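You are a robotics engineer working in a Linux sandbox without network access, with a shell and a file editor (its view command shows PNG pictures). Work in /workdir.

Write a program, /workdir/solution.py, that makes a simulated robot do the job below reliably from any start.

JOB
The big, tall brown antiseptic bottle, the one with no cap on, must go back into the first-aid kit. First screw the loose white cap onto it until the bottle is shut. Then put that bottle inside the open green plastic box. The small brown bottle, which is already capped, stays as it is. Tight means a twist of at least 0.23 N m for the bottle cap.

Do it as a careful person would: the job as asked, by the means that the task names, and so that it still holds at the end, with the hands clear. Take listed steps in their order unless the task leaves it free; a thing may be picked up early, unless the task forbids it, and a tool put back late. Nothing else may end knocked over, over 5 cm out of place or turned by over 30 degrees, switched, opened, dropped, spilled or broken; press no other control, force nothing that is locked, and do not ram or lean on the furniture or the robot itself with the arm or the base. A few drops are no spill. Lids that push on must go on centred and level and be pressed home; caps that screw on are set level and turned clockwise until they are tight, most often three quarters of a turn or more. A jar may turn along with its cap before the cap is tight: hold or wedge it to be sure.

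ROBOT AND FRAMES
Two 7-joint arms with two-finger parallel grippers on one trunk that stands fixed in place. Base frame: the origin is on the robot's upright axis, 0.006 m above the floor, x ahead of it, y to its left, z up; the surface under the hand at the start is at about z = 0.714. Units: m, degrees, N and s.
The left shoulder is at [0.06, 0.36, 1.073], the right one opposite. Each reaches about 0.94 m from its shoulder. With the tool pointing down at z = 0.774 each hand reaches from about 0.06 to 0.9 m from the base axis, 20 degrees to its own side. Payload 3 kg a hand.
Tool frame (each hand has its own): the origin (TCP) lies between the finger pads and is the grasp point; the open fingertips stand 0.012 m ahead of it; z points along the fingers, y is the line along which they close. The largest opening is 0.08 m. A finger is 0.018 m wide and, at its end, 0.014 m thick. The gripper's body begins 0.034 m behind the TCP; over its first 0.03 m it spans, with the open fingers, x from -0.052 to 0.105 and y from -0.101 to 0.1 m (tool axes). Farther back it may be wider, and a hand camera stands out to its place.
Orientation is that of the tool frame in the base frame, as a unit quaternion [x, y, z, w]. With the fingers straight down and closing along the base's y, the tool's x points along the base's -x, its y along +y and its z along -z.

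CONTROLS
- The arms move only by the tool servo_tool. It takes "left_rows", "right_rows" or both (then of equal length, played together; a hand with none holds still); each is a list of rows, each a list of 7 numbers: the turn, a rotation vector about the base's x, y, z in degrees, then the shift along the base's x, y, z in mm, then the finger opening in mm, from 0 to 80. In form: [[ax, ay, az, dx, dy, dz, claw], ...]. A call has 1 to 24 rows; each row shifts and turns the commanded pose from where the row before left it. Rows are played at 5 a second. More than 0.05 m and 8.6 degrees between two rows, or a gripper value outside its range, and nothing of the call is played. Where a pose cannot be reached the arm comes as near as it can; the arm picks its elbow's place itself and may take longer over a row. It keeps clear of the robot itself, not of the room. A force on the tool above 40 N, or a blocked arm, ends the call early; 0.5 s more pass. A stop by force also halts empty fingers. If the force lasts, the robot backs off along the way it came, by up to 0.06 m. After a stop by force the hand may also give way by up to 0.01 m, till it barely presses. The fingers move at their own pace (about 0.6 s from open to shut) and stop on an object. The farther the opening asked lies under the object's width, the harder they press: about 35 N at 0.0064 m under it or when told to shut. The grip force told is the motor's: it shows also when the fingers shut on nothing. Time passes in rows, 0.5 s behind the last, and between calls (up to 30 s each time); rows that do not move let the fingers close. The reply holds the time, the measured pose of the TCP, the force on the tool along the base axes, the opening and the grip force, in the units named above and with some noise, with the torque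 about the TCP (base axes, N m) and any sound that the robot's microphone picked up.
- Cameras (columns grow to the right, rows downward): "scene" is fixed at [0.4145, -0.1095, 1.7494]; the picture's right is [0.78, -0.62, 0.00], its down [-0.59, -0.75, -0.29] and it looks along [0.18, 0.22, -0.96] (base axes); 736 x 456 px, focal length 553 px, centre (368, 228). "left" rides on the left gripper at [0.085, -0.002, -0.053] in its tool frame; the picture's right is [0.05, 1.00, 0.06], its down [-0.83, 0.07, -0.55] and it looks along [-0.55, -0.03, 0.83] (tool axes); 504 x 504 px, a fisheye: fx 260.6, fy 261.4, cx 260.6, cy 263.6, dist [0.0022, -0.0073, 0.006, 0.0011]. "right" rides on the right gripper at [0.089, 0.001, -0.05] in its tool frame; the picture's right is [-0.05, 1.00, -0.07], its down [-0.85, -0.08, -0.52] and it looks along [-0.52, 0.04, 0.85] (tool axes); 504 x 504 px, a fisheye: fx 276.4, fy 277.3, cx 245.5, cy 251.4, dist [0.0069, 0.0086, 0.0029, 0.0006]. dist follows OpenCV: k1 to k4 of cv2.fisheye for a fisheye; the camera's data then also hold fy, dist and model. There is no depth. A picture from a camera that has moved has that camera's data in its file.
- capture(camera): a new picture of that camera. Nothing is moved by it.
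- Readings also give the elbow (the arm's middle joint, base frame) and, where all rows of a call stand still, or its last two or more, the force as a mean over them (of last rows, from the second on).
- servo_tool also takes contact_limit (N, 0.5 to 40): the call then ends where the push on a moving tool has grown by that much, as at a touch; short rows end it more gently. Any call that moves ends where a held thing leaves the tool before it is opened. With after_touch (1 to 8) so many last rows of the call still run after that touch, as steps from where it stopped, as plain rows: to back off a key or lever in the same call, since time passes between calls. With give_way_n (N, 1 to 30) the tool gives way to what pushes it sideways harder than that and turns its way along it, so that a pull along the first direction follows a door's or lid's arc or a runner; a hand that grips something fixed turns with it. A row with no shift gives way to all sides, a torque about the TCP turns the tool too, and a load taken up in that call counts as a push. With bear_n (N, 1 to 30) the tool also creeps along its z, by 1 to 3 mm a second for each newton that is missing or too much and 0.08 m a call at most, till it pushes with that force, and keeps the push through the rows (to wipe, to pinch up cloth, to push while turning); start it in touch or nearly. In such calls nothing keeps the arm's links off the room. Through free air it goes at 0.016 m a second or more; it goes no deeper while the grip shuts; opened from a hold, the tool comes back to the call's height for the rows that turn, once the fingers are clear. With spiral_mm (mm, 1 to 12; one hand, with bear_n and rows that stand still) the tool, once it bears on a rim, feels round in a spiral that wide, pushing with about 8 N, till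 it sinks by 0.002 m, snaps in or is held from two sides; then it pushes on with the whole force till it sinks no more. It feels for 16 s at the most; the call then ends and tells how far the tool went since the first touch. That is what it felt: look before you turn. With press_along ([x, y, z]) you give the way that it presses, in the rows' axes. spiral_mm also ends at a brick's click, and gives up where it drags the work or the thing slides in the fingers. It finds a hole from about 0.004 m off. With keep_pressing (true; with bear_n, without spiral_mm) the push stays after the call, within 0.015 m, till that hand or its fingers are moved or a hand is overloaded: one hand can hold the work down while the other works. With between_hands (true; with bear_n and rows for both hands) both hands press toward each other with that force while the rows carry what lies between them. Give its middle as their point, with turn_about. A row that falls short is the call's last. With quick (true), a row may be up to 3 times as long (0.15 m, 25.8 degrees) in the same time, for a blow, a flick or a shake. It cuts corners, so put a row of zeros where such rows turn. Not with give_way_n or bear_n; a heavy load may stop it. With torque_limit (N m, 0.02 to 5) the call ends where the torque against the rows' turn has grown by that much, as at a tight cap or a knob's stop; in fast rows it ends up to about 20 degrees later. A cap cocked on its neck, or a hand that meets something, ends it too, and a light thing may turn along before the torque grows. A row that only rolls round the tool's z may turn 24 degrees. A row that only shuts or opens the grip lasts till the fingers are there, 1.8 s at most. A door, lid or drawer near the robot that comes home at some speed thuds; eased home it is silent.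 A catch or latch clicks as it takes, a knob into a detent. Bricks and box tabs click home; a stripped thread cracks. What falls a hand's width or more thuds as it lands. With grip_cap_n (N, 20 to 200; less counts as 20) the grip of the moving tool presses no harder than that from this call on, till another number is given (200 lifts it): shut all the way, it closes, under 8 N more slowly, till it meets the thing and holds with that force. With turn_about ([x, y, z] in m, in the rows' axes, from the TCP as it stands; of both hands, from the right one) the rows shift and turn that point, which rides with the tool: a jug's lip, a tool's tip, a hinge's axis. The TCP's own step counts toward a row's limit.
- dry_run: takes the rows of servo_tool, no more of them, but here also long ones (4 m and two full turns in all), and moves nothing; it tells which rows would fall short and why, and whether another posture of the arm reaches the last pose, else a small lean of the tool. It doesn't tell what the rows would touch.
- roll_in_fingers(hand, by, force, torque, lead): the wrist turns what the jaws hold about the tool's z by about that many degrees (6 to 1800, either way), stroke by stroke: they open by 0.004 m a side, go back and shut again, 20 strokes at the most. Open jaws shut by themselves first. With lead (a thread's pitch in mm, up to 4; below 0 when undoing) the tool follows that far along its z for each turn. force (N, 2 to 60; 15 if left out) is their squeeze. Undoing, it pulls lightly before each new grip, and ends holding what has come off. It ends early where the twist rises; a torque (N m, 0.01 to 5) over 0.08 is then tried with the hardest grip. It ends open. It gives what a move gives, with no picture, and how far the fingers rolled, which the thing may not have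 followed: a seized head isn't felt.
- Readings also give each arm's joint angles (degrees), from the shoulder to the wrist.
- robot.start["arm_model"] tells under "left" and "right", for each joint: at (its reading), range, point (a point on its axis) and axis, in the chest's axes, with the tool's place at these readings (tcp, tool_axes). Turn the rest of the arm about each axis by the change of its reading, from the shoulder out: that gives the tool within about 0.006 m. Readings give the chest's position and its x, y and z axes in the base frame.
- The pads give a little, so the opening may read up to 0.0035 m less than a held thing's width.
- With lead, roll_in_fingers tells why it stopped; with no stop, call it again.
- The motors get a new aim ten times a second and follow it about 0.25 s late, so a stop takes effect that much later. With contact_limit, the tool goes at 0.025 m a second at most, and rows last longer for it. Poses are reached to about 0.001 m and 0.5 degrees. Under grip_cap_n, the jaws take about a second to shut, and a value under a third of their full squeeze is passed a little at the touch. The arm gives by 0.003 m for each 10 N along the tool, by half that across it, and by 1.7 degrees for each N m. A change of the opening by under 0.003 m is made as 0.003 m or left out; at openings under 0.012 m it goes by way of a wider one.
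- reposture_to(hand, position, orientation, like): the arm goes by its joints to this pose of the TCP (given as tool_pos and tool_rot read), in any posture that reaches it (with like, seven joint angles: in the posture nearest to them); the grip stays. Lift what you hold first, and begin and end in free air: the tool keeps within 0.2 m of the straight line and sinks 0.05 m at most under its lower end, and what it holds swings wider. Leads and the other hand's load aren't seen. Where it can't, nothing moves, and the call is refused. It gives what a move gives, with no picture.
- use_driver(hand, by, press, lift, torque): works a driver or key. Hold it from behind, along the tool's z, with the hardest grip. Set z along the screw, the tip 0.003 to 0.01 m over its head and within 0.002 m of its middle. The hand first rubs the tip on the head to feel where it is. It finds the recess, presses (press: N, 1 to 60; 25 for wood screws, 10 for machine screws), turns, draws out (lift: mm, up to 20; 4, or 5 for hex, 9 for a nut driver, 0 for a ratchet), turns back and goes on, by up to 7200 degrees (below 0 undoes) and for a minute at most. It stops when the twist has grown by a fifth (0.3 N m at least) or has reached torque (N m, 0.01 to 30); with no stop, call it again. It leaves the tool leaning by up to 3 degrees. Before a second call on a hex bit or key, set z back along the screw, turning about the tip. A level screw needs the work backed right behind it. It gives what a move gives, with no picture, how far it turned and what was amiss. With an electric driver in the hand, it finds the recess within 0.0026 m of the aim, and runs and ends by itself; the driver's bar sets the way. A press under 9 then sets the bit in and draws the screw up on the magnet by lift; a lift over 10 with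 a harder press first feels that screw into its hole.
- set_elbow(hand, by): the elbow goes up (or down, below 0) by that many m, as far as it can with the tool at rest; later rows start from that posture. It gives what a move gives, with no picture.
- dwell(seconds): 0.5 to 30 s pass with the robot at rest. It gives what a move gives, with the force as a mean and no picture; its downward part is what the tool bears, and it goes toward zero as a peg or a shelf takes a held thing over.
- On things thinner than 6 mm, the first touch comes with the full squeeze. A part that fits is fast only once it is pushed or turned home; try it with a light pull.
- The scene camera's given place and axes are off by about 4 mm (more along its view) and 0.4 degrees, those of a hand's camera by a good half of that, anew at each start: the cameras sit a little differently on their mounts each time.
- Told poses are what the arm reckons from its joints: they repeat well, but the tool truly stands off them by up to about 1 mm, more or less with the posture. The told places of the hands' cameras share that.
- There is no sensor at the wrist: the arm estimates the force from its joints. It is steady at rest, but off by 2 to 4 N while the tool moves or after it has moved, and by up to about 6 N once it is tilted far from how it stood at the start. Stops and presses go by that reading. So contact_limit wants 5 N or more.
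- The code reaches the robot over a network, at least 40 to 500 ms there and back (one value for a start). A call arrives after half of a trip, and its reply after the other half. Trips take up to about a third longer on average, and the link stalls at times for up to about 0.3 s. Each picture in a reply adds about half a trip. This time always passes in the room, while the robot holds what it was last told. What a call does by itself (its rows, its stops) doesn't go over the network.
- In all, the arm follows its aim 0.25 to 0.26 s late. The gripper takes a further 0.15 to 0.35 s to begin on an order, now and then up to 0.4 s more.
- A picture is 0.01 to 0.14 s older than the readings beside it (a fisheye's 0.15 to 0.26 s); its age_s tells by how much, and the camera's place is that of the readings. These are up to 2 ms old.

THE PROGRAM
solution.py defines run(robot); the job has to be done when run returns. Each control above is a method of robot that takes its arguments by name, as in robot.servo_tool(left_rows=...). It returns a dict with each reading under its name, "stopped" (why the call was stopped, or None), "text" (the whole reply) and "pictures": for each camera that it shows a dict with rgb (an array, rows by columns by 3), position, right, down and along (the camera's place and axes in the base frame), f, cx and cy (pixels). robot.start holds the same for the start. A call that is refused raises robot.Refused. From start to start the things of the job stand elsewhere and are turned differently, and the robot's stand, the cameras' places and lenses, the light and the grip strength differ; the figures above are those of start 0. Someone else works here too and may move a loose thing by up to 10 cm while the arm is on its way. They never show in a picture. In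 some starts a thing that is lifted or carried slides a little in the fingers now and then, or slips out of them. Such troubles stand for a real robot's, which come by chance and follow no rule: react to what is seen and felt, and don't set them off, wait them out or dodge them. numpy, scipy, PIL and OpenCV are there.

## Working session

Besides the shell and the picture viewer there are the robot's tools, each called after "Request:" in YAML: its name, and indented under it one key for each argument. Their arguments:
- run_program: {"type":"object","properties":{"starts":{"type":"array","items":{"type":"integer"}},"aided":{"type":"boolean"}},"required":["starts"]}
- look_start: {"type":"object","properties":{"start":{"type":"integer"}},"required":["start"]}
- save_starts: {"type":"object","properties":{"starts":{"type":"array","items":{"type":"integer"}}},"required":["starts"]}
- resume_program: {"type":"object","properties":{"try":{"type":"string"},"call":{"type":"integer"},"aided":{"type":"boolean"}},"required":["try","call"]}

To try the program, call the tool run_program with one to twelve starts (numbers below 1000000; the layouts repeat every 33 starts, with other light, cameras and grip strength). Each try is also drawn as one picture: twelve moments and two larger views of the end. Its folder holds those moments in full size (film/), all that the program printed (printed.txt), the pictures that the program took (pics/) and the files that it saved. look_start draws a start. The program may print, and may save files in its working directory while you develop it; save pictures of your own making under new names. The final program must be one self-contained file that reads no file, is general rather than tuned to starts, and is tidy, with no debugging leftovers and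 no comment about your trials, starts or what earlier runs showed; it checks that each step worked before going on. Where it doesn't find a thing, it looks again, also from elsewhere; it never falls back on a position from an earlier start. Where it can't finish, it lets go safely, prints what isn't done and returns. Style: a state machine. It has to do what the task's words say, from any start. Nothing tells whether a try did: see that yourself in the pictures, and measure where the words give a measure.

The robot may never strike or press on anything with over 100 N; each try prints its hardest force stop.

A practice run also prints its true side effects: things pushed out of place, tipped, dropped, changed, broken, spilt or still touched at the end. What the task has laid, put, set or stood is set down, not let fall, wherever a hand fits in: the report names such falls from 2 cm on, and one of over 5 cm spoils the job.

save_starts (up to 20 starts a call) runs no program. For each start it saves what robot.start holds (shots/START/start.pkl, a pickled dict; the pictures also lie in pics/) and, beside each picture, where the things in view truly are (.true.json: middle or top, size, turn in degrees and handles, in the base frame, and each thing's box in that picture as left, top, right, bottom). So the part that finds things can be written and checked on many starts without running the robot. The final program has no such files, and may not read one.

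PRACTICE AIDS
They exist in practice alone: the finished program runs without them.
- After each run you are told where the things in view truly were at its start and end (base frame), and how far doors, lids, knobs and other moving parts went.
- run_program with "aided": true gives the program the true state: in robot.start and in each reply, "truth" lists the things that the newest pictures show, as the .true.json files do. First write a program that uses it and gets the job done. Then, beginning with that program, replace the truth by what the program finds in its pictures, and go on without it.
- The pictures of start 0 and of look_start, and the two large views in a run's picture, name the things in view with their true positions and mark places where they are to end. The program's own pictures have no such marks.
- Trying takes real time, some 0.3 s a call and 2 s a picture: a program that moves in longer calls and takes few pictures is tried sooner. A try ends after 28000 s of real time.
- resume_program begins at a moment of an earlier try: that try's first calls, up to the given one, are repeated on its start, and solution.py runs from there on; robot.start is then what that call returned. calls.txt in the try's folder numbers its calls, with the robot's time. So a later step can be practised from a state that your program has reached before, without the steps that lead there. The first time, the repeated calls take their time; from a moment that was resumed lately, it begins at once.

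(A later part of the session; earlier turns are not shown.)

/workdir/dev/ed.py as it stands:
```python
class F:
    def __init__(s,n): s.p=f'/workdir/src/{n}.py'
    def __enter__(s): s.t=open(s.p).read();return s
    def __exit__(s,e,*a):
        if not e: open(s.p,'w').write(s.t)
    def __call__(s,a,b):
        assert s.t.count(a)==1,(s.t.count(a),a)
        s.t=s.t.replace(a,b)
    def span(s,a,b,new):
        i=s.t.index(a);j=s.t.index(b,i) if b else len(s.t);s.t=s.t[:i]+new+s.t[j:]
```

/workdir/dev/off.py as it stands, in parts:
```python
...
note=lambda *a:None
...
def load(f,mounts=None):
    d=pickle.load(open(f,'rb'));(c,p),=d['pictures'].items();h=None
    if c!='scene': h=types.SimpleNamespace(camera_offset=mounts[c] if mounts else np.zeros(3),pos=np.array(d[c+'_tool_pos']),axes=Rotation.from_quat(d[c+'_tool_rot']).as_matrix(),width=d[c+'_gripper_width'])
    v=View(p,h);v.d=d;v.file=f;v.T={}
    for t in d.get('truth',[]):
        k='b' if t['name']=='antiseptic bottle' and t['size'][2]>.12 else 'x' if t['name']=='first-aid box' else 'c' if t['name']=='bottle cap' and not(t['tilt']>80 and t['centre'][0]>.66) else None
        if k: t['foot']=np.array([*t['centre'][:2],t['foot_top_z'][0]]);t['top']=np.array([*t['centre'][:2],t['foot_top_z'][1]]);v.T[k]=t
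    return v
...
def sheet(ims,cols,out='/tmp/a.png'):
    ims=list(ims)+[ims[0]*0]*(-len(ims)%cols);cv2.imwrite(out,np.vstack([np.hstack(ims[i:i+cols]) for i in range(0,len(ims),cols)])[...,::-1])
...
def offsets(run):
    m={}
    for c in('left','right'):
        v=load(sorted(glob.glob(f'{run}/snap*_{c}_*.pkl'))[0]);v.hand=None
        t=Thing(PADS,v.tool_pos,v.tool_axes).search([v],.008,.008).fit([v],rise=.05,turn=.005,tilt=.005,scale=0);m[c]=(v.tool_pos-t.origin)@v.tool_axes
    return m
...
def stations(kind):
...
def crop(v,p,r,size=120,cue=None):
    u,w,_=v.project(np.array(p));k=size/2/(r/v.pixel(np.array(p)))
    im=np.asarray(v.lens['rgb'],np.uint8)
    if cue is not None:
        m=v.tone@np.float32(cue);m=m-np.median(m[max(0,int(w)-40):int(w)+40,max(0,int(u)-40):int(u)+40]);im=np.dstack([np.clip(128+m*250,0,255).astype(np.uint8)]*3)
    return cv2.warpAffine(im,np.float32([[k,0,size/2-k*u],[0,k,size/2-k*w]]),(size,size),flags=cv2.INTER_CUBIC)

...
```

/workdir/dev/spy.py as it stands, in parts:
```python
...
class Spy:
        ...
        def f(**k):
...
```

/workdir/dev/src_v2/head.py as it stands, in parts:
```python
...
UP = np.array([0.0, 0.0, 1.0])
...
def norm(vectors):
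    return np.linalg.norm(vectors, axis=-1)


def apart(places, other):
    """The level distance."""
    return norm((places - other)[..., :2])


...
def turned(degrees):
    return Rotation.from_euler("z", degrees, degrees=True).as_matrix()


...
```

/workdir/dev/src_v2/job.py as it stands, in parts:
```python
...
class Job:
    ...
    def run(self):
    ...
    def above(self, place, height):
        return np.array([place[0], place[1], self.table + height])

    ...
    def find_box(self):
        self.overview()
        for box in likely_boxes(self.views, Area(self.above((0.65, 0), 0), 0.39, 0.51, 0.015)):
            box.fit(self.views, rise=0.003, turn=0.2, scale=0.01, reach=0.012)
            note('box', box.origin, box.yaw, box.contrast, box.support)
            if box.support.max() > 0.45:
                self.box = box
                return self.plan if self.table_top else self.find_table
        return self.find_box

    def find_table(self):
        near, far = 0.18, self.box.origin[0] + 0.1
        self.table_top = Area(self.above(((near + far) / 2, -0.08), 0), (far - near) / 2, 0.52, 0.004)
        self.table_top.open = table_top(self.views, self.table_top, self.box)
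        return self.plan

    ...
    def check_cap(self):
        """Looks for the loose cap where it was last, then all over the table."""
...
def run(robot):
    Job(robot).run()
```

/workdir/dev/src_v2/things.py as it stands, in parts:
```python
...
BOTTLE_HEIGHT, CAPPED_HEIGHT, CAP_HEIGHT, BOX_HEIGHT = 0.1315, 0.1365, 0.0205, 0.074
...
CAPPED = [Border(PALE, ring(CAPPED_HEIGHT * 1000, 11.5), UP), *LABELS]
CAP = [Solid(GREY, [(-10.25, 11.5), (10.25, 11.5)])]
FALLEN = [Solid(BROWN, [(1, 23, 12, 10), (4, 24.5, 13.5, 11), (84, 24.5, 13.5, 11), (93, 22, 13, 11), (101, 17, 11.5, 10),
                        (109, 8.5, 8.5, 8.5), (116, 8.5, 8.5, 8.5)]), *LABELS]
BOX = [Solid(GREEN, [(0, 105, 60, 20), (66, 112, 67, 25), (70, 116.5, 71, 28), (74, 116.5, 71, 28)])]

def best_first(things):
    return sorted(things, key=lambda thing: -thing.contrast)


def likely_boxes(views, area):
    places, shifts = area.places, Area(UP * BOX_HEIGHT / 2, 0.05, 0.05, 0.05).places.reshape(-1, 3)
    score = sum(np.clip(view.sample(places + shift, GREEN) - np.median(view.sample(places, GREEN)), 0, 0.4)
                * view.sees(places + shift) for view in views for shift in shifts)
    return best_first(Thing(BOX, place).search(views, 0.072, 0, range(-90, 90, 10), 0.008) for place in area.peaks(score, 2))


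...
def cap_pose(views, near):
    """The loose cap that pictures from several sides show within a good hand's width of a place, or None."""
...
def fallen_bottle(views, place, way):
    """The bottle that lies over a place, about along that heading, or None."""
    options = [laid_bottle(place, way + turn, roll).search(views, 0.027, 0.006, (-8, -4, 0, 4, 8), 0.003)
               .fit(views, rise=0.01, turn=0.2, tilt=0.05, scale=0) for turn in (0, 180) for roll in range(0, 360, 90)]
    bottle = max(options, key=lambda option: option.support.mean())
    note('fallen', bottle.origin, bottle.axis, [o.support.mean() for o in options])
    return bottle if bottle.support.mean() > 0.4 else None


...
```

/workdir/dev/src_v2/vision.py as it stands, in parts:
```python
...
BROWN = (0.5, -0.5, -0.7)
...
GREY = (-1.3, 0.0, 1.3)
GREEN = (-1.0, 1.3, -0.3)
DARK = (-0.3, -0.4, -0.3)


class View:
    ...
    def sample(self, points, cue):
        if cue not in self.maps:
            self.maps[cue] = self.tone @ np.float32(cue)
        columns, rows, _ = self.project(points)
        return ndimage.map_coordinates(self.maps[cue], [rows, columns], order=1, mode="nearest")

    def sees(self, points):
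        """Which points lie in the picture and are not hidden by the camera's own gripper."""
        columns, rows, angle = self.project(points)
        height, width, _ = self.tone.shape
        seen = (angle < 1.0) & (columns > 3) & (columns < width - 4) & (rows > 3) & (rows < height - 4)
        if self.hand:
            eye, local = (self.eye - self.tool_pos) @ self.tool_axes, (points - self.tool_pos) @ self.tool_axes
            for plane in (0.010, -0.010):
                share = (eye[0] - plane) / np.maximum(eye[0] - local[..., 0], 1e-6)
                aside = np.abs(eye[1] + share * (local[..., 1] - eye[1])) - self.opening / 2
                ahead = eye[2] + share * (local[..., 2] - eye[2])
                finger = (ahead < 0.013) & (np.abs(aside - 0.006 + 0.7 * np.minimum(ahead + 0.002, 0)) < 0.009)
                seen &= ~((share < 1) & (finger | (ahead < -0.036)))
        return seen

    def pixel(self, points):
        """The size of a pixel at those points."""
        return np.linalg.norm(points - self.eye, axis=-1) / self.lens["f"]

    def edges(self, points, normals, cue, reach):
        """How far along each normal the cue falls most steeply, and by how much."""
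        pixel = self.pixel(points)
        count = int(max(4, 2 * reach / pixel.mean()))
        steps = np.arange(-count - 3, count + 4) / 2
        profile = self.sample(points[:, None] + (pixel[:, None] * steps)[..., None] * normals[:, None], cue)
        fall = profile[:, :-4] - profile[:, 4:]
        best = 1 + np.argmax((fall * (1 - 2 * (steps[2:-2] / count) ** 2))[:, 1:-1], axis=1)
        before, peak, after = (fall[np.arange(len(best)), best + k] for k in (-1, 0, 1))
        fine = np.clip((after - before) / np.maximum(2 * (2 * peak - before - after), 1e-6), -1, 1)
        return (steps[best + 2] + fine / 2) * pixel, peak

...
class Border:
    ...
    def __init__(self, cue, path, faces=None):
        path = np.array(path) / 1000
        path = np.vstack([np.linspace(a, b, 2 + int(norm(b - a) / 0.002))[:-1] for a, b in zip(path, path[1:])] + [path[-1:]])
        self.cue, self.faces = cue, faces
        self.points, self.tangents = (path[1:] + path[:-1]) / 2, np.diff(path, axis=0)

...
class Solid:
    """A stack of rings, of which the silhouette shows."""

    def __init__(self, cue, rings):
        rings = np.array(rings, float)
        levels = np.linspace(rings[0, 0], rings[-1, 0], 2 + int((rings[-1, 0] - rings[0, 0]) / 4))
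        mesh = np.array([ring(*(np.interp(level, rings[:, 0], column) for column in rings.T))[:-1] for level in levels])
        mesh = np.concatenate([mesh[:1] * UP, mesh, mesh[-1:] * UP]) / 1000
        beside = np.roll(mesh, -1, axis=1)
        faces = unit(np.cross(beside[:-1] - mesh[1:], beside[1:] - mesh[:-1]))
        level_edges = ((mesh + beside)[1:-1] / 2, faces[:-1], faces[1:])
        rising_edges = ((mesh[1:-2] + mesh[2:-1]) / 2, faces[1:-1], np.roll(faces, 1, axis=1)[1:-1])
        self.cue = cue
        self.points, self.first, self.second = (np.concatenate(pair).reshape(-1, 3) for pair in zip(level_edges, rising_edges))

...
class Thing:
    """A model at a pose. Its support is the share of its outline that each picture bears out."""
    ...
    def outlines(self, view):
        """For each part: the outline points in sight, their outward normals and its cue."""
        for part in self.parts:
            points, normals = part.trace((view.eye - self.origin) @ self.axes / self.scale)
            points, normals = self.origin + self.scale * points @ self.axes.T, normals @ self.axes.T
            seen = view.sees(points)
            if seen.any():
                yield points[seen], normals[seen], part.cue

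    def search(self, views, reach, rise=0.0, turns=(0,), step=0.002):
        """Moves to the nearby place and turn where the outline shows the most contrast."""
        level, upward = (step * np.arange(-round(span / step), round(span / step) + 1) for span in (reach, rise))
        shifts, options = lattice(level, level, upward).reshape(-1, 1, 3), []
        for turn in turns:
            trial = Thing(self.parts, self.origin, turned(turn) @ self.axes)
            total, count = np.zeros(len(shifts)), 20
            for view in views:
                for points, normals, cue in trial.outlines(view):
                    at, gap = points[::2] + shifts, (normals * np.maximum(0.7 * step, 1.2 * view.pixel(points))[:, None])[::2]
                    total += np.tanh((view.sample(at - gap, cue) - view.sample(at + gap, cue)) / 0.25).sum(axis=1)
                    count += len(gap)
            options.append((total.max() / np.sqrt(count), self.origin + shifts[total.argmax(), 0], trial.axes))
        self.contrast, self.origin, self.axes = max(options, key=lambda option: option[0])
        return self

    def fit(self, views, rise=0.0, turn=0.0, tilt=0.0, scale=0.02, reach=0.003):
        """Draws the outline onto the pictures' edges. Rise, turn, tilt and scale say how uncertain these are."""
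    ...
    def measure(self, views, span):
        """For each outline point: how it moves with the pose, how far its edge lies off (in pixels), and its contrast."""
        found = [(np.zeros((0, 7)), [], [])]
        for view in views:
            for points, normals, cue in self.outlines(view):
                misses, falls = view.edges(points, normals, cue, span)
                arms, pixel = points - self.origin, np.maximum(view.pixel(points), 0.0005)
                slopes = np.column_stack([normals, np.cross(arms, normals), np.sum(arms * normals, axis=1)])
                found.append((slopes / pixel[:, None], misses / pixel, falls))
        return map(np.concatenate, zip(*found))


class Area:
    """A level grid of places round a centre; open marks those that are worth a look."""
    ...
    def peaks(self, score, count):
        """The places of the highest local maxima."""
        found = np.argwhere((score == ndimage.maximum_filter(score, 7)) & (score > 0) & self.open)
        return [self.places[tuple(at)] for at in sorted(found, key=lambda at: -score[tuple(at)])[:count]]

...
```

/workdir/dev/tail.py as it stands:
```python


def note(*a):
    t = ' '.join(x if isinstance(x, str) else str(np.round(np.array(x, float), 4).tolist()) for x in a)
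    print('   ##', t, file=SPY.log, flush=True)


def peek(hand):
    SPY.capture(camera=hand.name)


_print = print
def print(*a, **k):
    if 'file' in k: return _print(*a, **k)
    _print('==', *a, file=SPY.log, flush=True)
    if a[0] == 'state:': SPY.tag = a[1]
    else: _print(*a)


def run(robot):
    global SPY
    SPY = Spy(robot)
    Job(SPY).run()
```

View /workdir/runs/022_start2027/film.png

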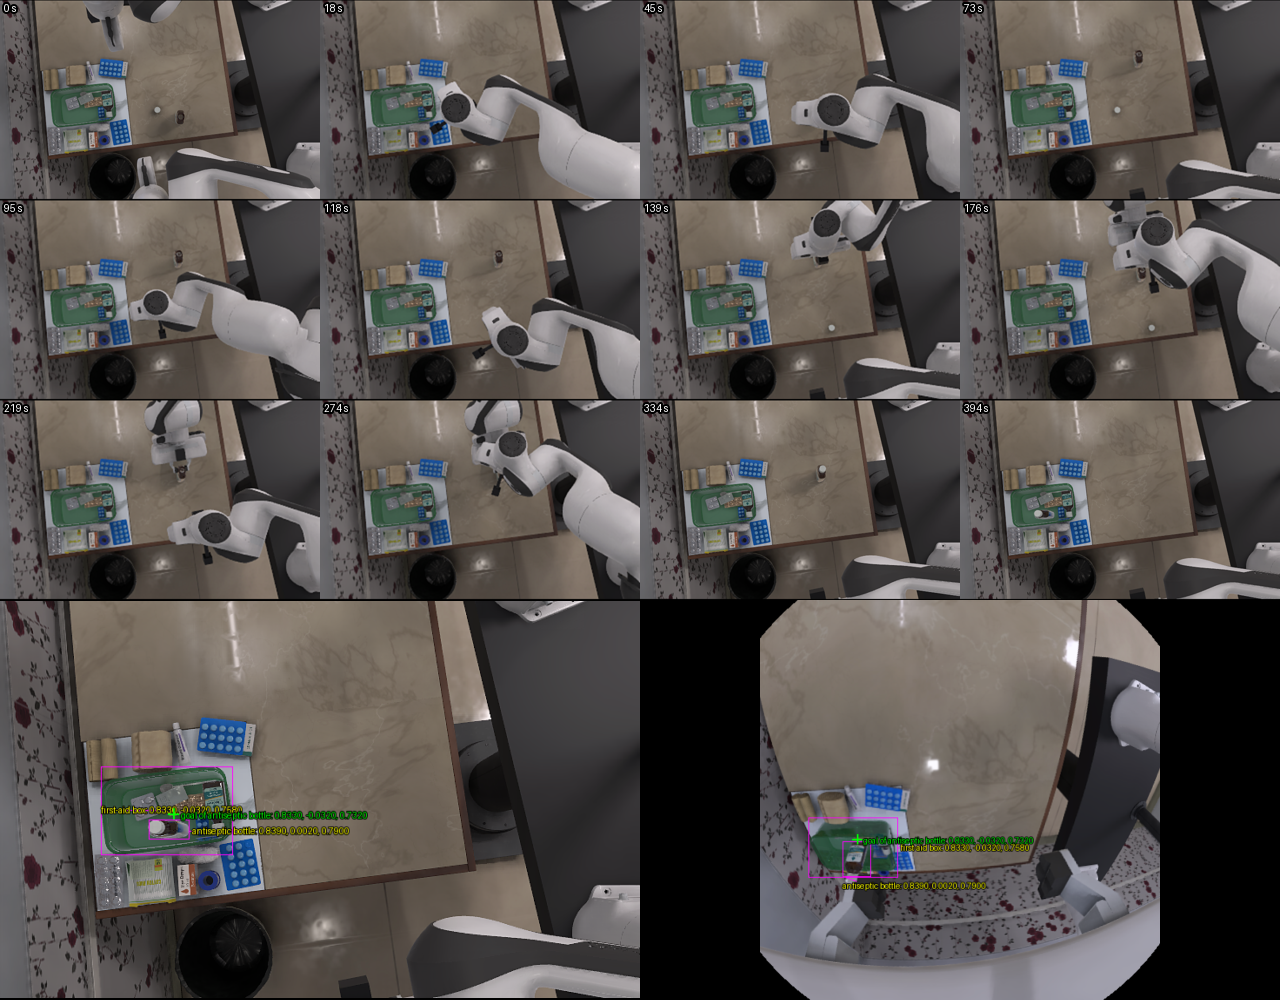

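```bash
cd /workdir && cat > /tmp/t.py <<'E'
exec(open('/workdir/dev/off.py').read())
np.set_printoptions(precision=3)
from multiprocessing import Pool
def boxes(views,area):
    places, shifts = area.places, Area(UP * BOX_HEIGHT / 2, 0.05, 0.05, 0.05).places.reshape(-1, 3)
    score = sum(np.clip(view.sample(places + shift, GREEN) - np.median(view.sample(places, GREEN)), 0, 0.4)
                * view.sees(places + shift) for view in views for shift in shifts)
    opts=best_first(Thing(BOX, place, turned(yaw)).search(views, 0.072, 0, (0,5), 0.008) for place in area.peaks(score, 2) for yaw in range(-90,90,10))[:5]
    return [(round(o.yaw),round(float(o.contrast),1),o.search(views,.008,.012,step=.004).fit(views, rise=0.003, turn=0.2, scale=0.01, reach=0.012)) for o in opts]
def one(run):
    m=offsets(run);V=[load(f,m) for f in sorted(glob.glob(run+'/snap0[345]_*'))];t=time.time()
    B=boxes(V,Area(np.array([.65,0,.72]),.39,.51,.015));b=max((x[2] for x in B),key=lambda b:b.support.mean())
    ref=re.findall(r'## box (\[[^\]]*\]) ([-\d.]+)',open(run+'/log.txt').read())[-1]
    return f"{run[-4:]} err {1000*apart(b.origin,np.array(eval(ref[0]))):.0f} {b.yaw-float(ref[1]):.0f} {b.support} {[(x[0],round(x[2].yaw),round(float(x[2].support.mean()),2)) for x in B]} {time.time()-t:.1f}"
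R={r[-4:]:r for r in sorted(glob.glob('runs/01[4789]_*')+glob.glob('runs/022_*'))}
print('\n'.join(Pool(4).map(one,R.values())))
E
python3 /tmp/t.py
```

```text
2000 err 4 -3 [0.477 0.511 0.65 ] [(5, 3, 0.53), (10, 3, 0.52), (-5, 0, 0.55), (0, 2, 0.54), (-5, 0, 0.49)] 1.8
2001 err 9 1 [0.273 0.446 0.917] [(10, 8, 0.55), (5, 8, 0.51), (-5, -1, 0.45), (-15, -10, 0.26), (-80, -82, 0.32)] 1.8
2002 err 5 0 [0.719 0.582 0.538] [(0, 2, 0.61), (-5, 1, 0.61), (10, 2, 0.59), (30, 28, 0.28), (20, 17, 0.28)] 1.8
2003 err 3 -0 [0.631 0.704 0.578] [(-5, -4, 0.61), (0, -4, 0.64), (-5, -4, 0.61), (0, -4, 0.64), (20, 21, 0.24)] 1.8
2004 err 4 1 [0.609 0.417 0.863] [(0, 0, 0.61), (0, 0, 0.61), (-5, 0, 0.63), (-5, 0, 0.63), (10, 1, 0.63)] 1.9
2005 err 2 -2 [0.587 0.477 0.549] [(0, -6, 0.53), (-5, -6, 0.53), (-15, -8, 0.54), (10, 7, 0.36), (20, 15, 0.33)] 1.9
2006 err 1 0 [0.645 0.638 0.433] [(0, -5, 0.57), (0, -5, 0.57), (-15, -13, 0.49), (-15, -13, 0.49), (15, 12, 0.37)] 2.1
2007 err 4 -0 [0.546 0.592 0.866] [(-20, -6, 0.67), (-5, -6, 0.66), (20, 19, 0.35), (0, -6, 0.66), (-25, -11, 0.42)] 1.8
2008 err 5 -0 [0.836 0.527 0.675] [(5, 6, 0.68), (10, 6, 0.68), (-10, 6, 0.68), (5, 6, 0.68), (30, 31, 0.27)] 1.9
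2009 err 5 -0 [0.697 0.675 0.708] [(0, -2, 0.69), (-5, -2, 0.68), (10, -2, 0.69), (-15, -19, 0.37), (30, 29, 0.31)] 1.6
2010 err 2 -1 [0.812 0.792 0.755] [(0, 2, 0.78), (5, 2, 0.78), (-5, 2, 0.79), (-5, 2, 0.79), (10, 2, 0.78)] 1.8
2011 err 2 -0 [0.75  0.609 0.843] [(0, 2, 0.73), (-5, 2, 0.72), (10, 2, 0.73), (45, 43, 0.26), (30, 33, 0.27)] 1.8
2012 err 5 -0 [0.777 0.333 0.802] [(0, 2, 0.64), (-5, 2, 0.63), (0, 2, 0.63), (-5, 2, 0.63), (10, 2, 0.62)] 2.0
2013 err 4 1 [0.738 0.604 0.843] [(0, 1, 0.71), (-5, 1, 0.73), (0, 1, 0.71), (-5, 1, 0.73), (10, 1, 0.71)] 1.9
2014 err 2 -0 [0.554 0.621 0.771] [(5, 6, 0.65), (10, 6, 0.65), (-5, 6, 0.62), (85, 89, 0.27), (-85, -84, 0.33)] 1.6
2015 err 3 -0 [0.738 0.449 0.716] [(0, -1, 0.63), (-5, -1, 0.63), (15, 20, 0.34), (30, 33, 0.31), (25, 26, 0.33)] 2.0
2016 err 4 0 [0.532 0.48  0.814] [(10, 6, 0.61), (5, 6, 0.61), (-5, -4, 0.37), (20, 17, 0.39), (35, 35, 0.31)] 1.9
2017 err 3 0 [0.631 0.667 0.763] [(-5, -4, 0.68), (-5, -4, 0.68), (0, -4, 0.68), (-15, -5, 0.69), (-15, -5, 0.68)] 1.8
2018 err 2 -1 [0.547 0.637 0.618] [(0, 2, 0.6), (-5, 2, 0.58), (10, 2, 0.57), (20, 25, 0.31), (-15, 1, 0.58)] 1.8
2019 err 2 0 [0.5   0.477 0.523] [(0, 2, 0.48), (-5, 2, 0.5), (10, 2, 0.5), (-15, 0, 0.41), (-25, -22, 0.27)] 1.9
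2020 err 1 -0 [0.75  0.581 0.453] [(0, 2, 0.59), (10, 3, 0.53), (25, 24, 0.31), (20, 24, 0.31), (15, 8, 0.43)] 1.9
2021 err 12 -1 [0.602 0.338 0.702] [(5, 5, 0.54), (-5, 0, 0.47), (10, 5, 0.55), (-85, -85, 0.33), (20, 18, 0.31)] 1.8
2022 err 4 1 [0.573 0.758 0.539] [(-5, -5, 0.6), (10, -4, 0.62), (0, -4, 0.59), (20, 25, 0.32), (30, 26, 0.32)] 1.8
2023 err 6 0 [0.5   0.479 0.7  ] [(-5, -5, 0.54), (0, -4, 0.56), (15, 20, 0.28), (20, 22, 0.28), (35, 33, 0.22)] 1.7
2024 err 2 0 [0.797 0.574 0.723] [(5, 1, 0.7), (0, 1, 0.69), (-5, 1, 0.69), (10, 1, 0.65), (-5, 1, 0.67)] 1.9
2025 err 4 0 [0.531 0.5   0.906] [(0, 3, 0.64), (5, 3, 0.64), (-5, 3, 0.65), (10, 3, 0.64), (-5, 3, 0.65)] 1.4
2026 err 4 -0 [0.715 0.212 0.881] [(0, -3, 0.6), (15, 18, 0.34), (-5, -3, 0.6), (20, 19, 0.32), (35, 31, 0.33)] 1.3
2027 err 4 -0 [0.587 0.561 0.91 ] [(-5, -4, 0.69), (15, 15, 0.41), (20, 17, 0.38), (5, -4, 0.68), (30, 31, 0.33)] 1.8
2028 err 4 -1 [0.567 0.569 0.521] [(0, -6, 0.55), (-10, -6, 0.55), (-25, -21, 0.39), (10, 10, 0.44), (20, 17, 0.36)] 1.2
2029 err 2 -0 [0.549 0.687 0.758] [(0, -3, 0.66), (-5, -3, 0.66), (15, 14, 0.35), (25, 23, 0.3), (30, 26, 0.3)] 1.4
2030 err 5 1 [0.423 0.538 0.512] [(5, 3, 0.49), (0, 3, 0.47), (25, 24, 0.32), (10, 3, 0.47), (-5, 3, 0.46)] 1.8
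2031 err 14 1 [0.32  0.607 0.98 ] [(5, 0, 0.51), (-5, -2, 0.64), (20, 14, 0.38), (15, 4, 0.45), (30, 25, 0.34)] 1.1
2032 err 5 -0 [0.836 0.543 0.827] [(5, 4, 0.74), (5, 4, 0.72), (10, 4, 0.74), (10, 4, 0.73), (-5, 4, 0.74)] 1.3
2033 err 4 -1 [0.68  0.507 0.804] [(0, 3, 0.66), (-5, 3, 0.66), (25, 25, 0.36), (10, 3, 0.66), (-85, -85, 0.4)] 1.8
```

```bash
cd /workdir && python3 - <<'E'
exec(open('/workdir/dev/ed.py').read())
with F('things') as f:
    f('''def likely_boxes(views, area):
''','''def green_box(views, area):
    """The box that pictures of the whole table show, or None."""
''')
    f('''    return best_first(Thing(BOX, place).search(views, 0.072, 0, range(-90, 90, 10), 0.008) for place in area.peaks(score, 2))
''','''    guesses = best_first(Thing(BOX, place, turned(yaw)).search(views, 0.072, 0, (0, 5), 0.008)
                         for place in area.peaks(score, 2) for yaw in range(-90, 90, 10))[:5]
    return best_borne_out([guess.search(views, 0.008, 0.012, step=0.004)
                           .fit(views, rise=0.003, turn=0.2, scale=0.01, reach=0.012) for guess in guesses], 0.44)
''')
    f('''def green_box(''','''def best_borne_out(things, least):
    """The thing with the most support, or None if that is too little."""
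    best = max(things, key=lambda thing: thing.support.mean())
    note('best', best.origin, best.yaw, best.axis, best.support, sorted(thing.support.mean() for thing in things)[-4:])
    return best if best.support.mean() > least else None


def green_box(''')
    f('''    bottle = max(options, key=lambda option: option.support.mean())
    note('fallen', bottle.origin, bottle.axis, [o.support.mean() for o in options])
    return bottle if bottle.support.mean() > 0.4 else None
''','''    return best_borne_out(options, 0.4)
''')
with F('job') as f:
    f.span("        for box in likely_boxes(","    def find_table",'''        self.box = green_box(self.views, Area(self.above((0.65, 0), 0), 0.39, 0.51, 0.015))
        if not self.box:
            return self.find_box
        return self.plan if self.table_top else self.find_table

''')
E
sed -i 's/likely_boxes(V,Area(np.array(\[.65,0,.72\]),.39,.51,.015))\[0\].fit(.*/green_box(V,Area(np.array([.65,0,.72]),.39,.51,.015))/' dev/off.py
cat > /tmp/t.py <<'E'
exec(open('/workdir/dev/off.py').read())
np.set_printoptions(precision=2)
ims=[]
for s in stations('c'):
    if not s.t: print(s.name,'no truth');continue
    c=np.array(s.t['centre']);cap=cap_pose(s.study,np.array([c[0]+.005,c[1]-.005,s.table+.01]))
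    if not cap or cap.support.mean()<.8: print(s.name,s.t['tilt'],cap and (cap.support,(cap.origin-c)*1000));ims+=[crop(v,c,.04,200) for v in s.study]
sheet(ims,6)
E
python3 /tmp/t.py
for r in runs/01[89]_* runs/022_*; do python3 - $r <<'P'
import re,sys,numpy as np
L=open(sys.argv[1]+'/log.txt').read()
for m in re.finditer(r'servo l \{\} (\[[^\]]*\])[^\n]*left the tool[^=]*== state: check_cap.*?## cap pose (\[[^\]]*\]) (\[[^\]]*\])',L,re.S): print(sys.argv[1][-4:],m[1],m[2],m[3])
P
done
```

```text
2002cflip1 90 None
2004cflip1 no truth
2004clying4 90 (array([0.78, 0.45, 0.6 ]), array([0.2 , 0.9 , 2.64]))
2005cflip1 no truth
2005clying4 90 (array([0.93, 0.43, 0.57]), array([-0.09, -0.62,  1.67]))
2008cflip0 no truth
2011cflip0 no truth
2011cflip1 no truth
2011clying4 90 (array([0.87, 0.5 , 0.68]), array([-0.55, -0.44,  2.5 ]))
2003 [0.5868, 0.0888, 0.9155] [0.6908, 0.1126, 0.7382] [0.9992, 0.0398, 0.0]
2020 [0.528, 0.0747, 0.9081] [0.5268, 0.0723, 0.7314] [0.0, 0.0, 1.0]
2020 [0.5269, 0.0726, 0.83] [0.6375, 0.0963, 0.7314] [0.0, 0.0, 1.0]
2023 [0.5528, 0.0801, 0.9172] [0.5546, 0.0806, 0.7389] [0.0, 0.0, 1.0]
2026 [0.5696, 0.067, 0.8927] [0.4795, 0.0419, 0.7402] [-0.0, -0.0, -1.0]
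2026 [0.4483, 0.0561, 0.8685] [0.5301, 0.0829, 0.7411] [-0.9388, -0.3444, -0.0]
2029 [0.5633, 0.0731, 0.865] [0.4506, 0.0945, 0.7252] [0.9811, -0.1935, 0.0]
```

View /tmp/a.png

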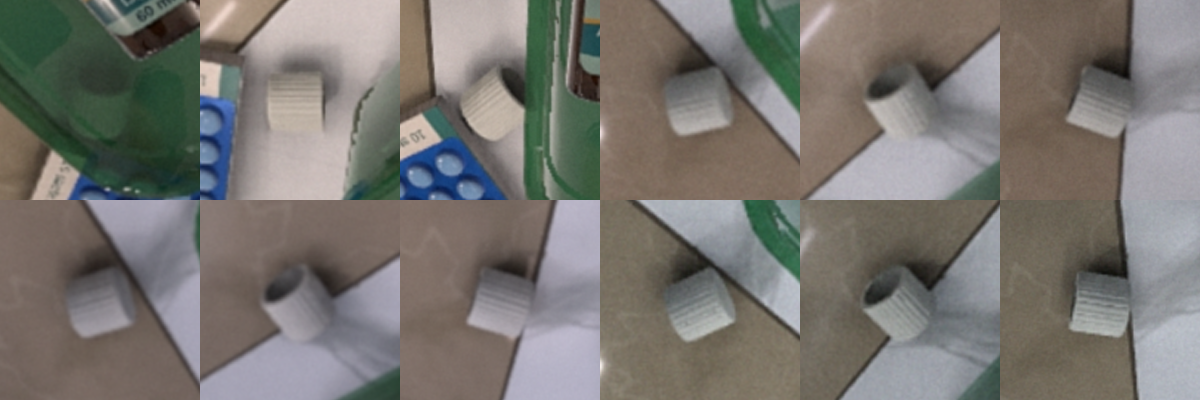

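```bash
cd /workdir && python3 - <<'E'
exec(open('/workdir/dev/ed.py').read())
with F('vision') as f:
    f('''    def sees(self, points):''','''    def fall(self, inner, outer, cues):
        """By how much the clearest of the cues falls from inner to outer points."""
        return np.max([self.sample(inner, cue) - self.sample(outer, cue) for cue in cues], axis=0)

    def sees(self, points):''')
    f('''    def edges(self, points, normals, cue, reach):
        """How far along each normal the cue falls most steeply, and by how much."""''','''    def edges(self, points, normals, cues, reach):
        """How far along each normal a cue falls most steeply, and by how much."""''')
    f('''        profile = self.sample(points[:, None] + (pixel[:, None] * steps)[..., None] * normals[:, None], cue)
        fall = profile[:, :-4] - profile[:, 4:]
''','''        line = points[:, None] + (pixel[:, None] * steps)[..., None] * normals[:, None]
        fall = self.fall(line[:, :-4], line[:, 4:], cues)
''')
    f("self.cue, self.faces = cue, faces","self.cues, self.faces = [cue], faces")
    f("def __init__(self, cue, rings):","def __init__(self, cues, rings):")
    f("        self.cue = cue\n","        self.cues = cues\n")
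    f("and its cue.","and its cues.");f("part.cue\n","part.cues\n")
    f("for points, normals, cue in trial.outlines(view):","for points, normals, cues in trial.outlines(view):")
    f("(view.sample(at - gap, cue) - view.sample(at + gap, cue))","view.fall(at - gap, at + gap, cues)")
    f("for points, normals, cue in self.outlines(view):","for points, normals, cues in self.outlines(view):")
    f("view.edges(points, normals, cue, span)","view.edges(points, normals, cues, span)")
    f("DARK = (-0.3, -0.4, -0.3)\n","CREAM = (0.7, 0.6, -1.3)\nDARK = (-0.3, -0.4, -0.3)\nLIGHT = (0.3, 0.4, 0.3)\n")
with F('things') as f:
    f("Solid(GREY,","Solid([GREY],");f("Solid(BROWN,","Solid([BROWN],");f("Solid(GREEN,","Solid([GREEN],")
E
cat > /tmp/t.py <<'E'
exec(open('/workdir/dev/off.py').read())
np.set_printoptions(precision=2)
from multiprocessing import Pool
S=list(stations('c'));ims=[]
for s in S:
    if not s.t:
        T=[t for v in s.over+s.spot+s.study for t in v.d['truth'] if t['name']=='bottle cap'];print(s.name,{tuple(np.round(np.array(t['centre'])-s.box['centre'],2).tolist()) for t in T})
S=[s for s in S if s.t]
h=lambda c,k:tuple(k*x for x in c)
SETS=[[GREY],[GREY,CREAM],[GREY,CREAM,h(LIGHT,.4)],[GREY,CREAM,h(LIGHT,.4),h(DARK,.3)]]
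def one(i):
    global CAP
    s=S[i];c=np.array(s.t['centre']);out=[]
    for cues in SETS:
        CAP=[Solid(cues,[(-10.25, 11.5), (10.25, 11.5)])]
        def best(place): return max([Thing(CAP, place, axes).search(s.study, 0.012, 0.012, (-15, 0, 15), 0.003).fit(s.study, rise=0.01, turn=0.2, scale=0) for axes in [np.eye(3), *map(laid, range(0, 180, 45))]],key=lambda t:t.support.mean())
        cap=best(np.array([c[0]+.005,c[1]-.005,s.table+.01]))
        b=np.array(s.box['centre']);fp=max(best(np.array([b[0]+dx,b[1]+dy,s.table+.01])).support.mean() for dx,dy in((-.12,.11),(-.14,.09),(-.06,.14),(-.12,-.13),(-.15,0),(-.04,.09))) if s.name[-1]=='4' or 'flip' in s.name else 0
        out.append(f"{cap.support.mean():.2f} e{1000*norm(cap.origin-c):.0f} {'ok' if cap.lying==(45<s.t['tilt']<135) else 'XX'} fp{fp:.2f}")
    return s.name+' '+' | '.join(out)
print('\n'.join(Pool(4).map(one,[i for i,s in enumerate(S) if s.name[-1] in '24' or 'flip' in s.name])))
E
python3 /tmp/t.py
```

```text
2004cflip1 set()
2005cflip1 set()
2008cflip0 set()
2011cflip0 set()
2011cflip1 set()
2001clying2 0.91 e1 ok fp0.00 | 0.91 e1 ok fp0.00 | 0.92 e1 ok fp0.00 | 0.94 e1 ok fp0.00
2002cflip0 0.87 e1 ok fp0.49 | 0.87 e1 ok fp0.74 | 0.87 e1 ok fp0.74 | 0.87 e1 ok fp0.78
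2002cflip1 0.17 e28 ok fp0.54 | 0.22 e21 ok fp0.64 | 0.25 e23 ok fp0.64 | 0.25 e23 ok fp0.64
2002clying2 0.82 e1 ok fp0.00 | 0.82 e1 ok fp0.00 | 0.82 e1 ok fp0.00 | 0.82 e1 ok fp0.00
2004cflip0 0.86 e2 ok fp0.51 | 0.86 e2 ok fp0.46 | 0.87 e2 ok fp0.46 | 0.87 e2 ok fp0.46
2004clying2 0.91 e2 ok fp0.00 | 0.91 e2 ok fp0.00 | 0.94 e2 ok fp0.00 | 0.94 e2 ok fp0.00
2004clying4 0.61 e3 ok fp0.62 | 0.61 e3 ok fp0.62 | 0.74 e3 ok fp0.67 | 0.73 e3 ok fp0.61
2005cflip0 0.93 e2 ok fp0.48 | 0.93 e2 ok fp0.56 | 0.93 e2 ok fp0.56 | 0.61 e3 XX fp0.56
2005clying2 0.87 e1 ok fp0.00 | 0.87 e1 ok fp0.00 | 0.88 e1 ok fp0.00 | 0.89 e1 ok fp0.00
2005clying4 0.64 e2 ok fp0.64 | 0.64 e2 ok fp0.65 | 0.72 e1 ok fp0.65 | 0.72 e2 ok fp0.65
2007cflip0 0.89 e2 ok fp0.49 | 0.89 e2 ok fp0.52 | 0.90 e2 ok fp0.52 | 0.90 e2 ok fp0.52
2007cflip1 0.83 e1 ok fp0.67 | 0.84 e1 ok fp0.58 | 0.86 e2 ok fp0.59 | 0.86 e2 ok fp0.59
2007clying2 0.94 e1 ok fp0.00 | 0.94 e1 ok fp0.00 | 0.94 e1 ok fp0.00 | 0.94 e2 ok fp0.00
2007clying4 0.86 e1 ok fp0.56 | 0.86 e1 ok fp0.64 | 0.93 e1 ok fp0.55 | 0.93 e1 ok fp0.55
2008cflip1 0.88 e1 ok fp0.58 | 0.88 e1 ok fp0.64 | 0.93 e1 ok fp0.68 | 0.65 e4 ok fp0.64
2008clying2 0.91 e1 ok fp0.00 | 0.91 e1 ok fp0.00 | 0.93 e1 ok fp0.00 | 0.92 e1 ok fp0.00
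2008clying4 0.87 e1 ok fp0.54 | 0.86 e1 ok fp0.77 | 0.92 e1 ok fp0.77 | 0.92 e1 ok fp0.77
2011clying2 0.98 e2 ok fp0.00 | 0.98 e2 ok fp0.00 | 0.99 e2 ok fp0.00 | 0.99 e2 ok fp0.00
2011clying4 0.68 e3 ok fp0.60 | 0.68 e3 ok fp0.62 | 0.78 e3 ok fp0.62 | 0.78 e3 ok fp0.62
```

```bash
cd /workdir && ls && ls src dev dev/src_v2 && wc -l src/* && diff -r src dev/src_v2; cat dev/build.sh
```

```text
__pycache__
dev
pics
runs
shots
solution.py
src
start0
dev:
aided.py
base.py
build.sh
collect.py
e1.py
e2.py
e3.py
ed.py
kin.py
lg.sh
m1.png
m2.png
m3.png
mont.py
off.py
resume_shut.py
sn.py
spy.py
src_v1
src_v2
st.sh
summ.py
tail.py

dev/src_v2:
arms.py
head.py
job.py
things.py
vision.py

src:
arms.py
head.py
job.py
things.py
vision.py
  187 src/arms.py
   54 src/head.py
  546 src/job.py
  179 src/things.py
  225 src/vision.py
 1191 total
diff -r src/job.py dev/src_v2/job.py
219,222c219,225
<         self.box = green_box(self.views, Area(self.above((0.65, 0), 0), 0.39, 0.51, 0.015))
<         if not self.box:
<             return self.find_box
<         return self.plan if self.table_top else self.find_table
---
>         for box in likely_boxes(self.views, Area(self.above((0.65, 0), 0), 0.39, 0.51, 0.015)):
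>             box.fit(self.views, rise=0.003, turn=0.2, scale=0.01, reach=0.012)
>             note('box', box.origin, box.yaw, box.contrast, box.support)
>             if box.support.max() > 0.45:
>                 self.box = box
>                 return self.plan if self.table_top else self.find_table
>         return self.find_box
diff -r src/things.py dev/src_v2/things.py
23,24c23,24
< CAP = [Solid([GREY], [(-10.25, 11.5), (10.25, 11.5)])]
< FALLEN = [Solid([BROWN], [(1, 23, 12, 10), (4, 24.5, 13.5, 11), (84, 24.5, 13.5, 11), (93, 22, 13, 11), (101, 17, 11.5, 10),
---
> CAP = [Solid(GREY, [(-10.25, 11.5), (10.25, 11.5)])]
> FALLEN = [Solid(BROWN, [(1, 23, 12, 10), (4, 24.5, 13.5, 11), (84, 24.5, 13.5, 11), (93, 22, 13, 11), (101, 17, 11.5, 10),
26c26
< BOX = [Solid([GREEN], [(0, 105, 60, 20), (66, 112, 67, 25), (70, 116.5, 71, 28), (74, 116.5, 71, 28)])]
---
> BOX = [Solid(GREEN, [(0, 105, 60, 20), (66, 112, 67, 25), (70, 116.5, 71, 28), (74, 116.5, 71, 28)])]
33,41c33
< def best_borne_out(things, least):
<     """The thing with the most support, or None if that is too little."""
<     best = max(things, key=lambda thing: thing.support.mean())
<     note('best', best.origin, best.yaw, best.axis, best.support, sorted(thing.support.mean() for thing in things)[-4:])
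<     return best if best.support.mean() > least else None
< 
< 
< def green_box(views, area):
<     """The box that pictures of the whole table show, or None."""
---
> def likely_boxes(views, area):
45,48c37
<     guesses = best_first(Thing(BOX, place, turned(yaw)).search(views, 0.072, 0, (0, 5), 0.008)
<                          for place in area.peaks(score, 2) for yaw in range(-90, 90, 10))[:5]
<     return best_borne_out([guess.search(views, 0.008, 0.012, step=0.004)
<                            .fit(views, rise=0.003, turn=0.2, scale=0.01, reach=0.012) for guess in guesses], 0.44)
---
>     return best_first(Thing(BOX, place).search(views, 0.072, 0, range(-90, 90, 10), 0.008) for place in area.peaks(score, 2))
137c126,128
<     return best_borne_out(options, 0.4)
---
>     bottle = max(options, key=lambda option: option.support.mean())
>     note('fallen', bottle.origin, bottle.axis, [o.support.mean() for o in options])
>     return bottle if bottle.support.mean() > 0.4 else None
diff -r src/vision.py dev/src_v2/vision.py
11d10
< CREAM = (0.7, 0.6, -1.3)
13d11
< LIGHT = (0.3, 0.4, 0.3)
52,55d49
<     def fall(self, inner, outer, cues):
<         """By how much the clearest of the cues falls from inner to outer points."""
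<         return np.max([self.sample(inner, cue) - self.sample(outer, cue) for cue in cues], axis=0)
< 
75,76c69,70
<     def edges(self, points, normals, cues, reach):
<         """How far along each normal a cue falls most steeply, and by how much."""
---
>     def edges(self, points, normals, cue, reach):
>         """How far along each normal the cue falls most steeply, and by how much."""
80,81c74,75
<         line = points[:, None] + (pixel[:, None] * steps)[..., None] * normals[:, None]
<         fall = self.fall(line[:, :-4], line[:, 4:], cues)
---
>         profile = self.sample(points[:, None] + (pixel[:, None] * steps)[..., None] * normals[:, None], cue)
>         fall = profile[:, :-4] - profile[:, 4:]
103c97
<         self.cues, self.faces = [cue], faces
---
>         self.cue, self.faces = cue, faces
115c109
<     def __init__(self, cues, rings):
---
>     def __init__(self, cue, rings):
124c118
<         self.cues = cues
---
>         self.cue = cue
156c150
<         """For each part: the outline points in sight, their outward normals and its cues."""
---
>         """For each part: the outline points in sight, their outward normals and its cue."""
162c156
<                 yield points[seen], normals[seen], part.cues
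---
>                 yield points[seen], normals[seen], part.cue
172c166
<                 for points, normals, cues in trial.outlines(view):
---
>                 for points, normals, cue in trial.outlines(view):
174c168
<                     total += np.tanh(view.fall(at - gap, at + gap, cues) / 0.25).sum(axis=1)
---
>                     total += np.tanh((view.sample(at - gap, cue) - view.sample(at + gap, cue)) / 0.25).sum(axis=1)
204,205c198,199
<             for points, normals, cues in self.outlines(view):
<                 misses, falls = view.edges(points, normals, cues, span)
---
>             for points, normals, cue in self.outlines(view):
>                 misses, falls = view.edges(points, normals, cue, span)
#!/bin/bash
# dev build: with logging.  "final": strips the development lines.
cd /workdir
if [ "$1" = final ]; then cat src/{head,arms,vision,things,job}.py | grep -vE '^\s*(note|peek)\(' > solution.py
else cat src/{head,arms,vision,things,job}.py dev/spy.py dev/tail.py $1 > solution.py; fi
python3 -m py_compile solution.py && wc -l solution.py
```

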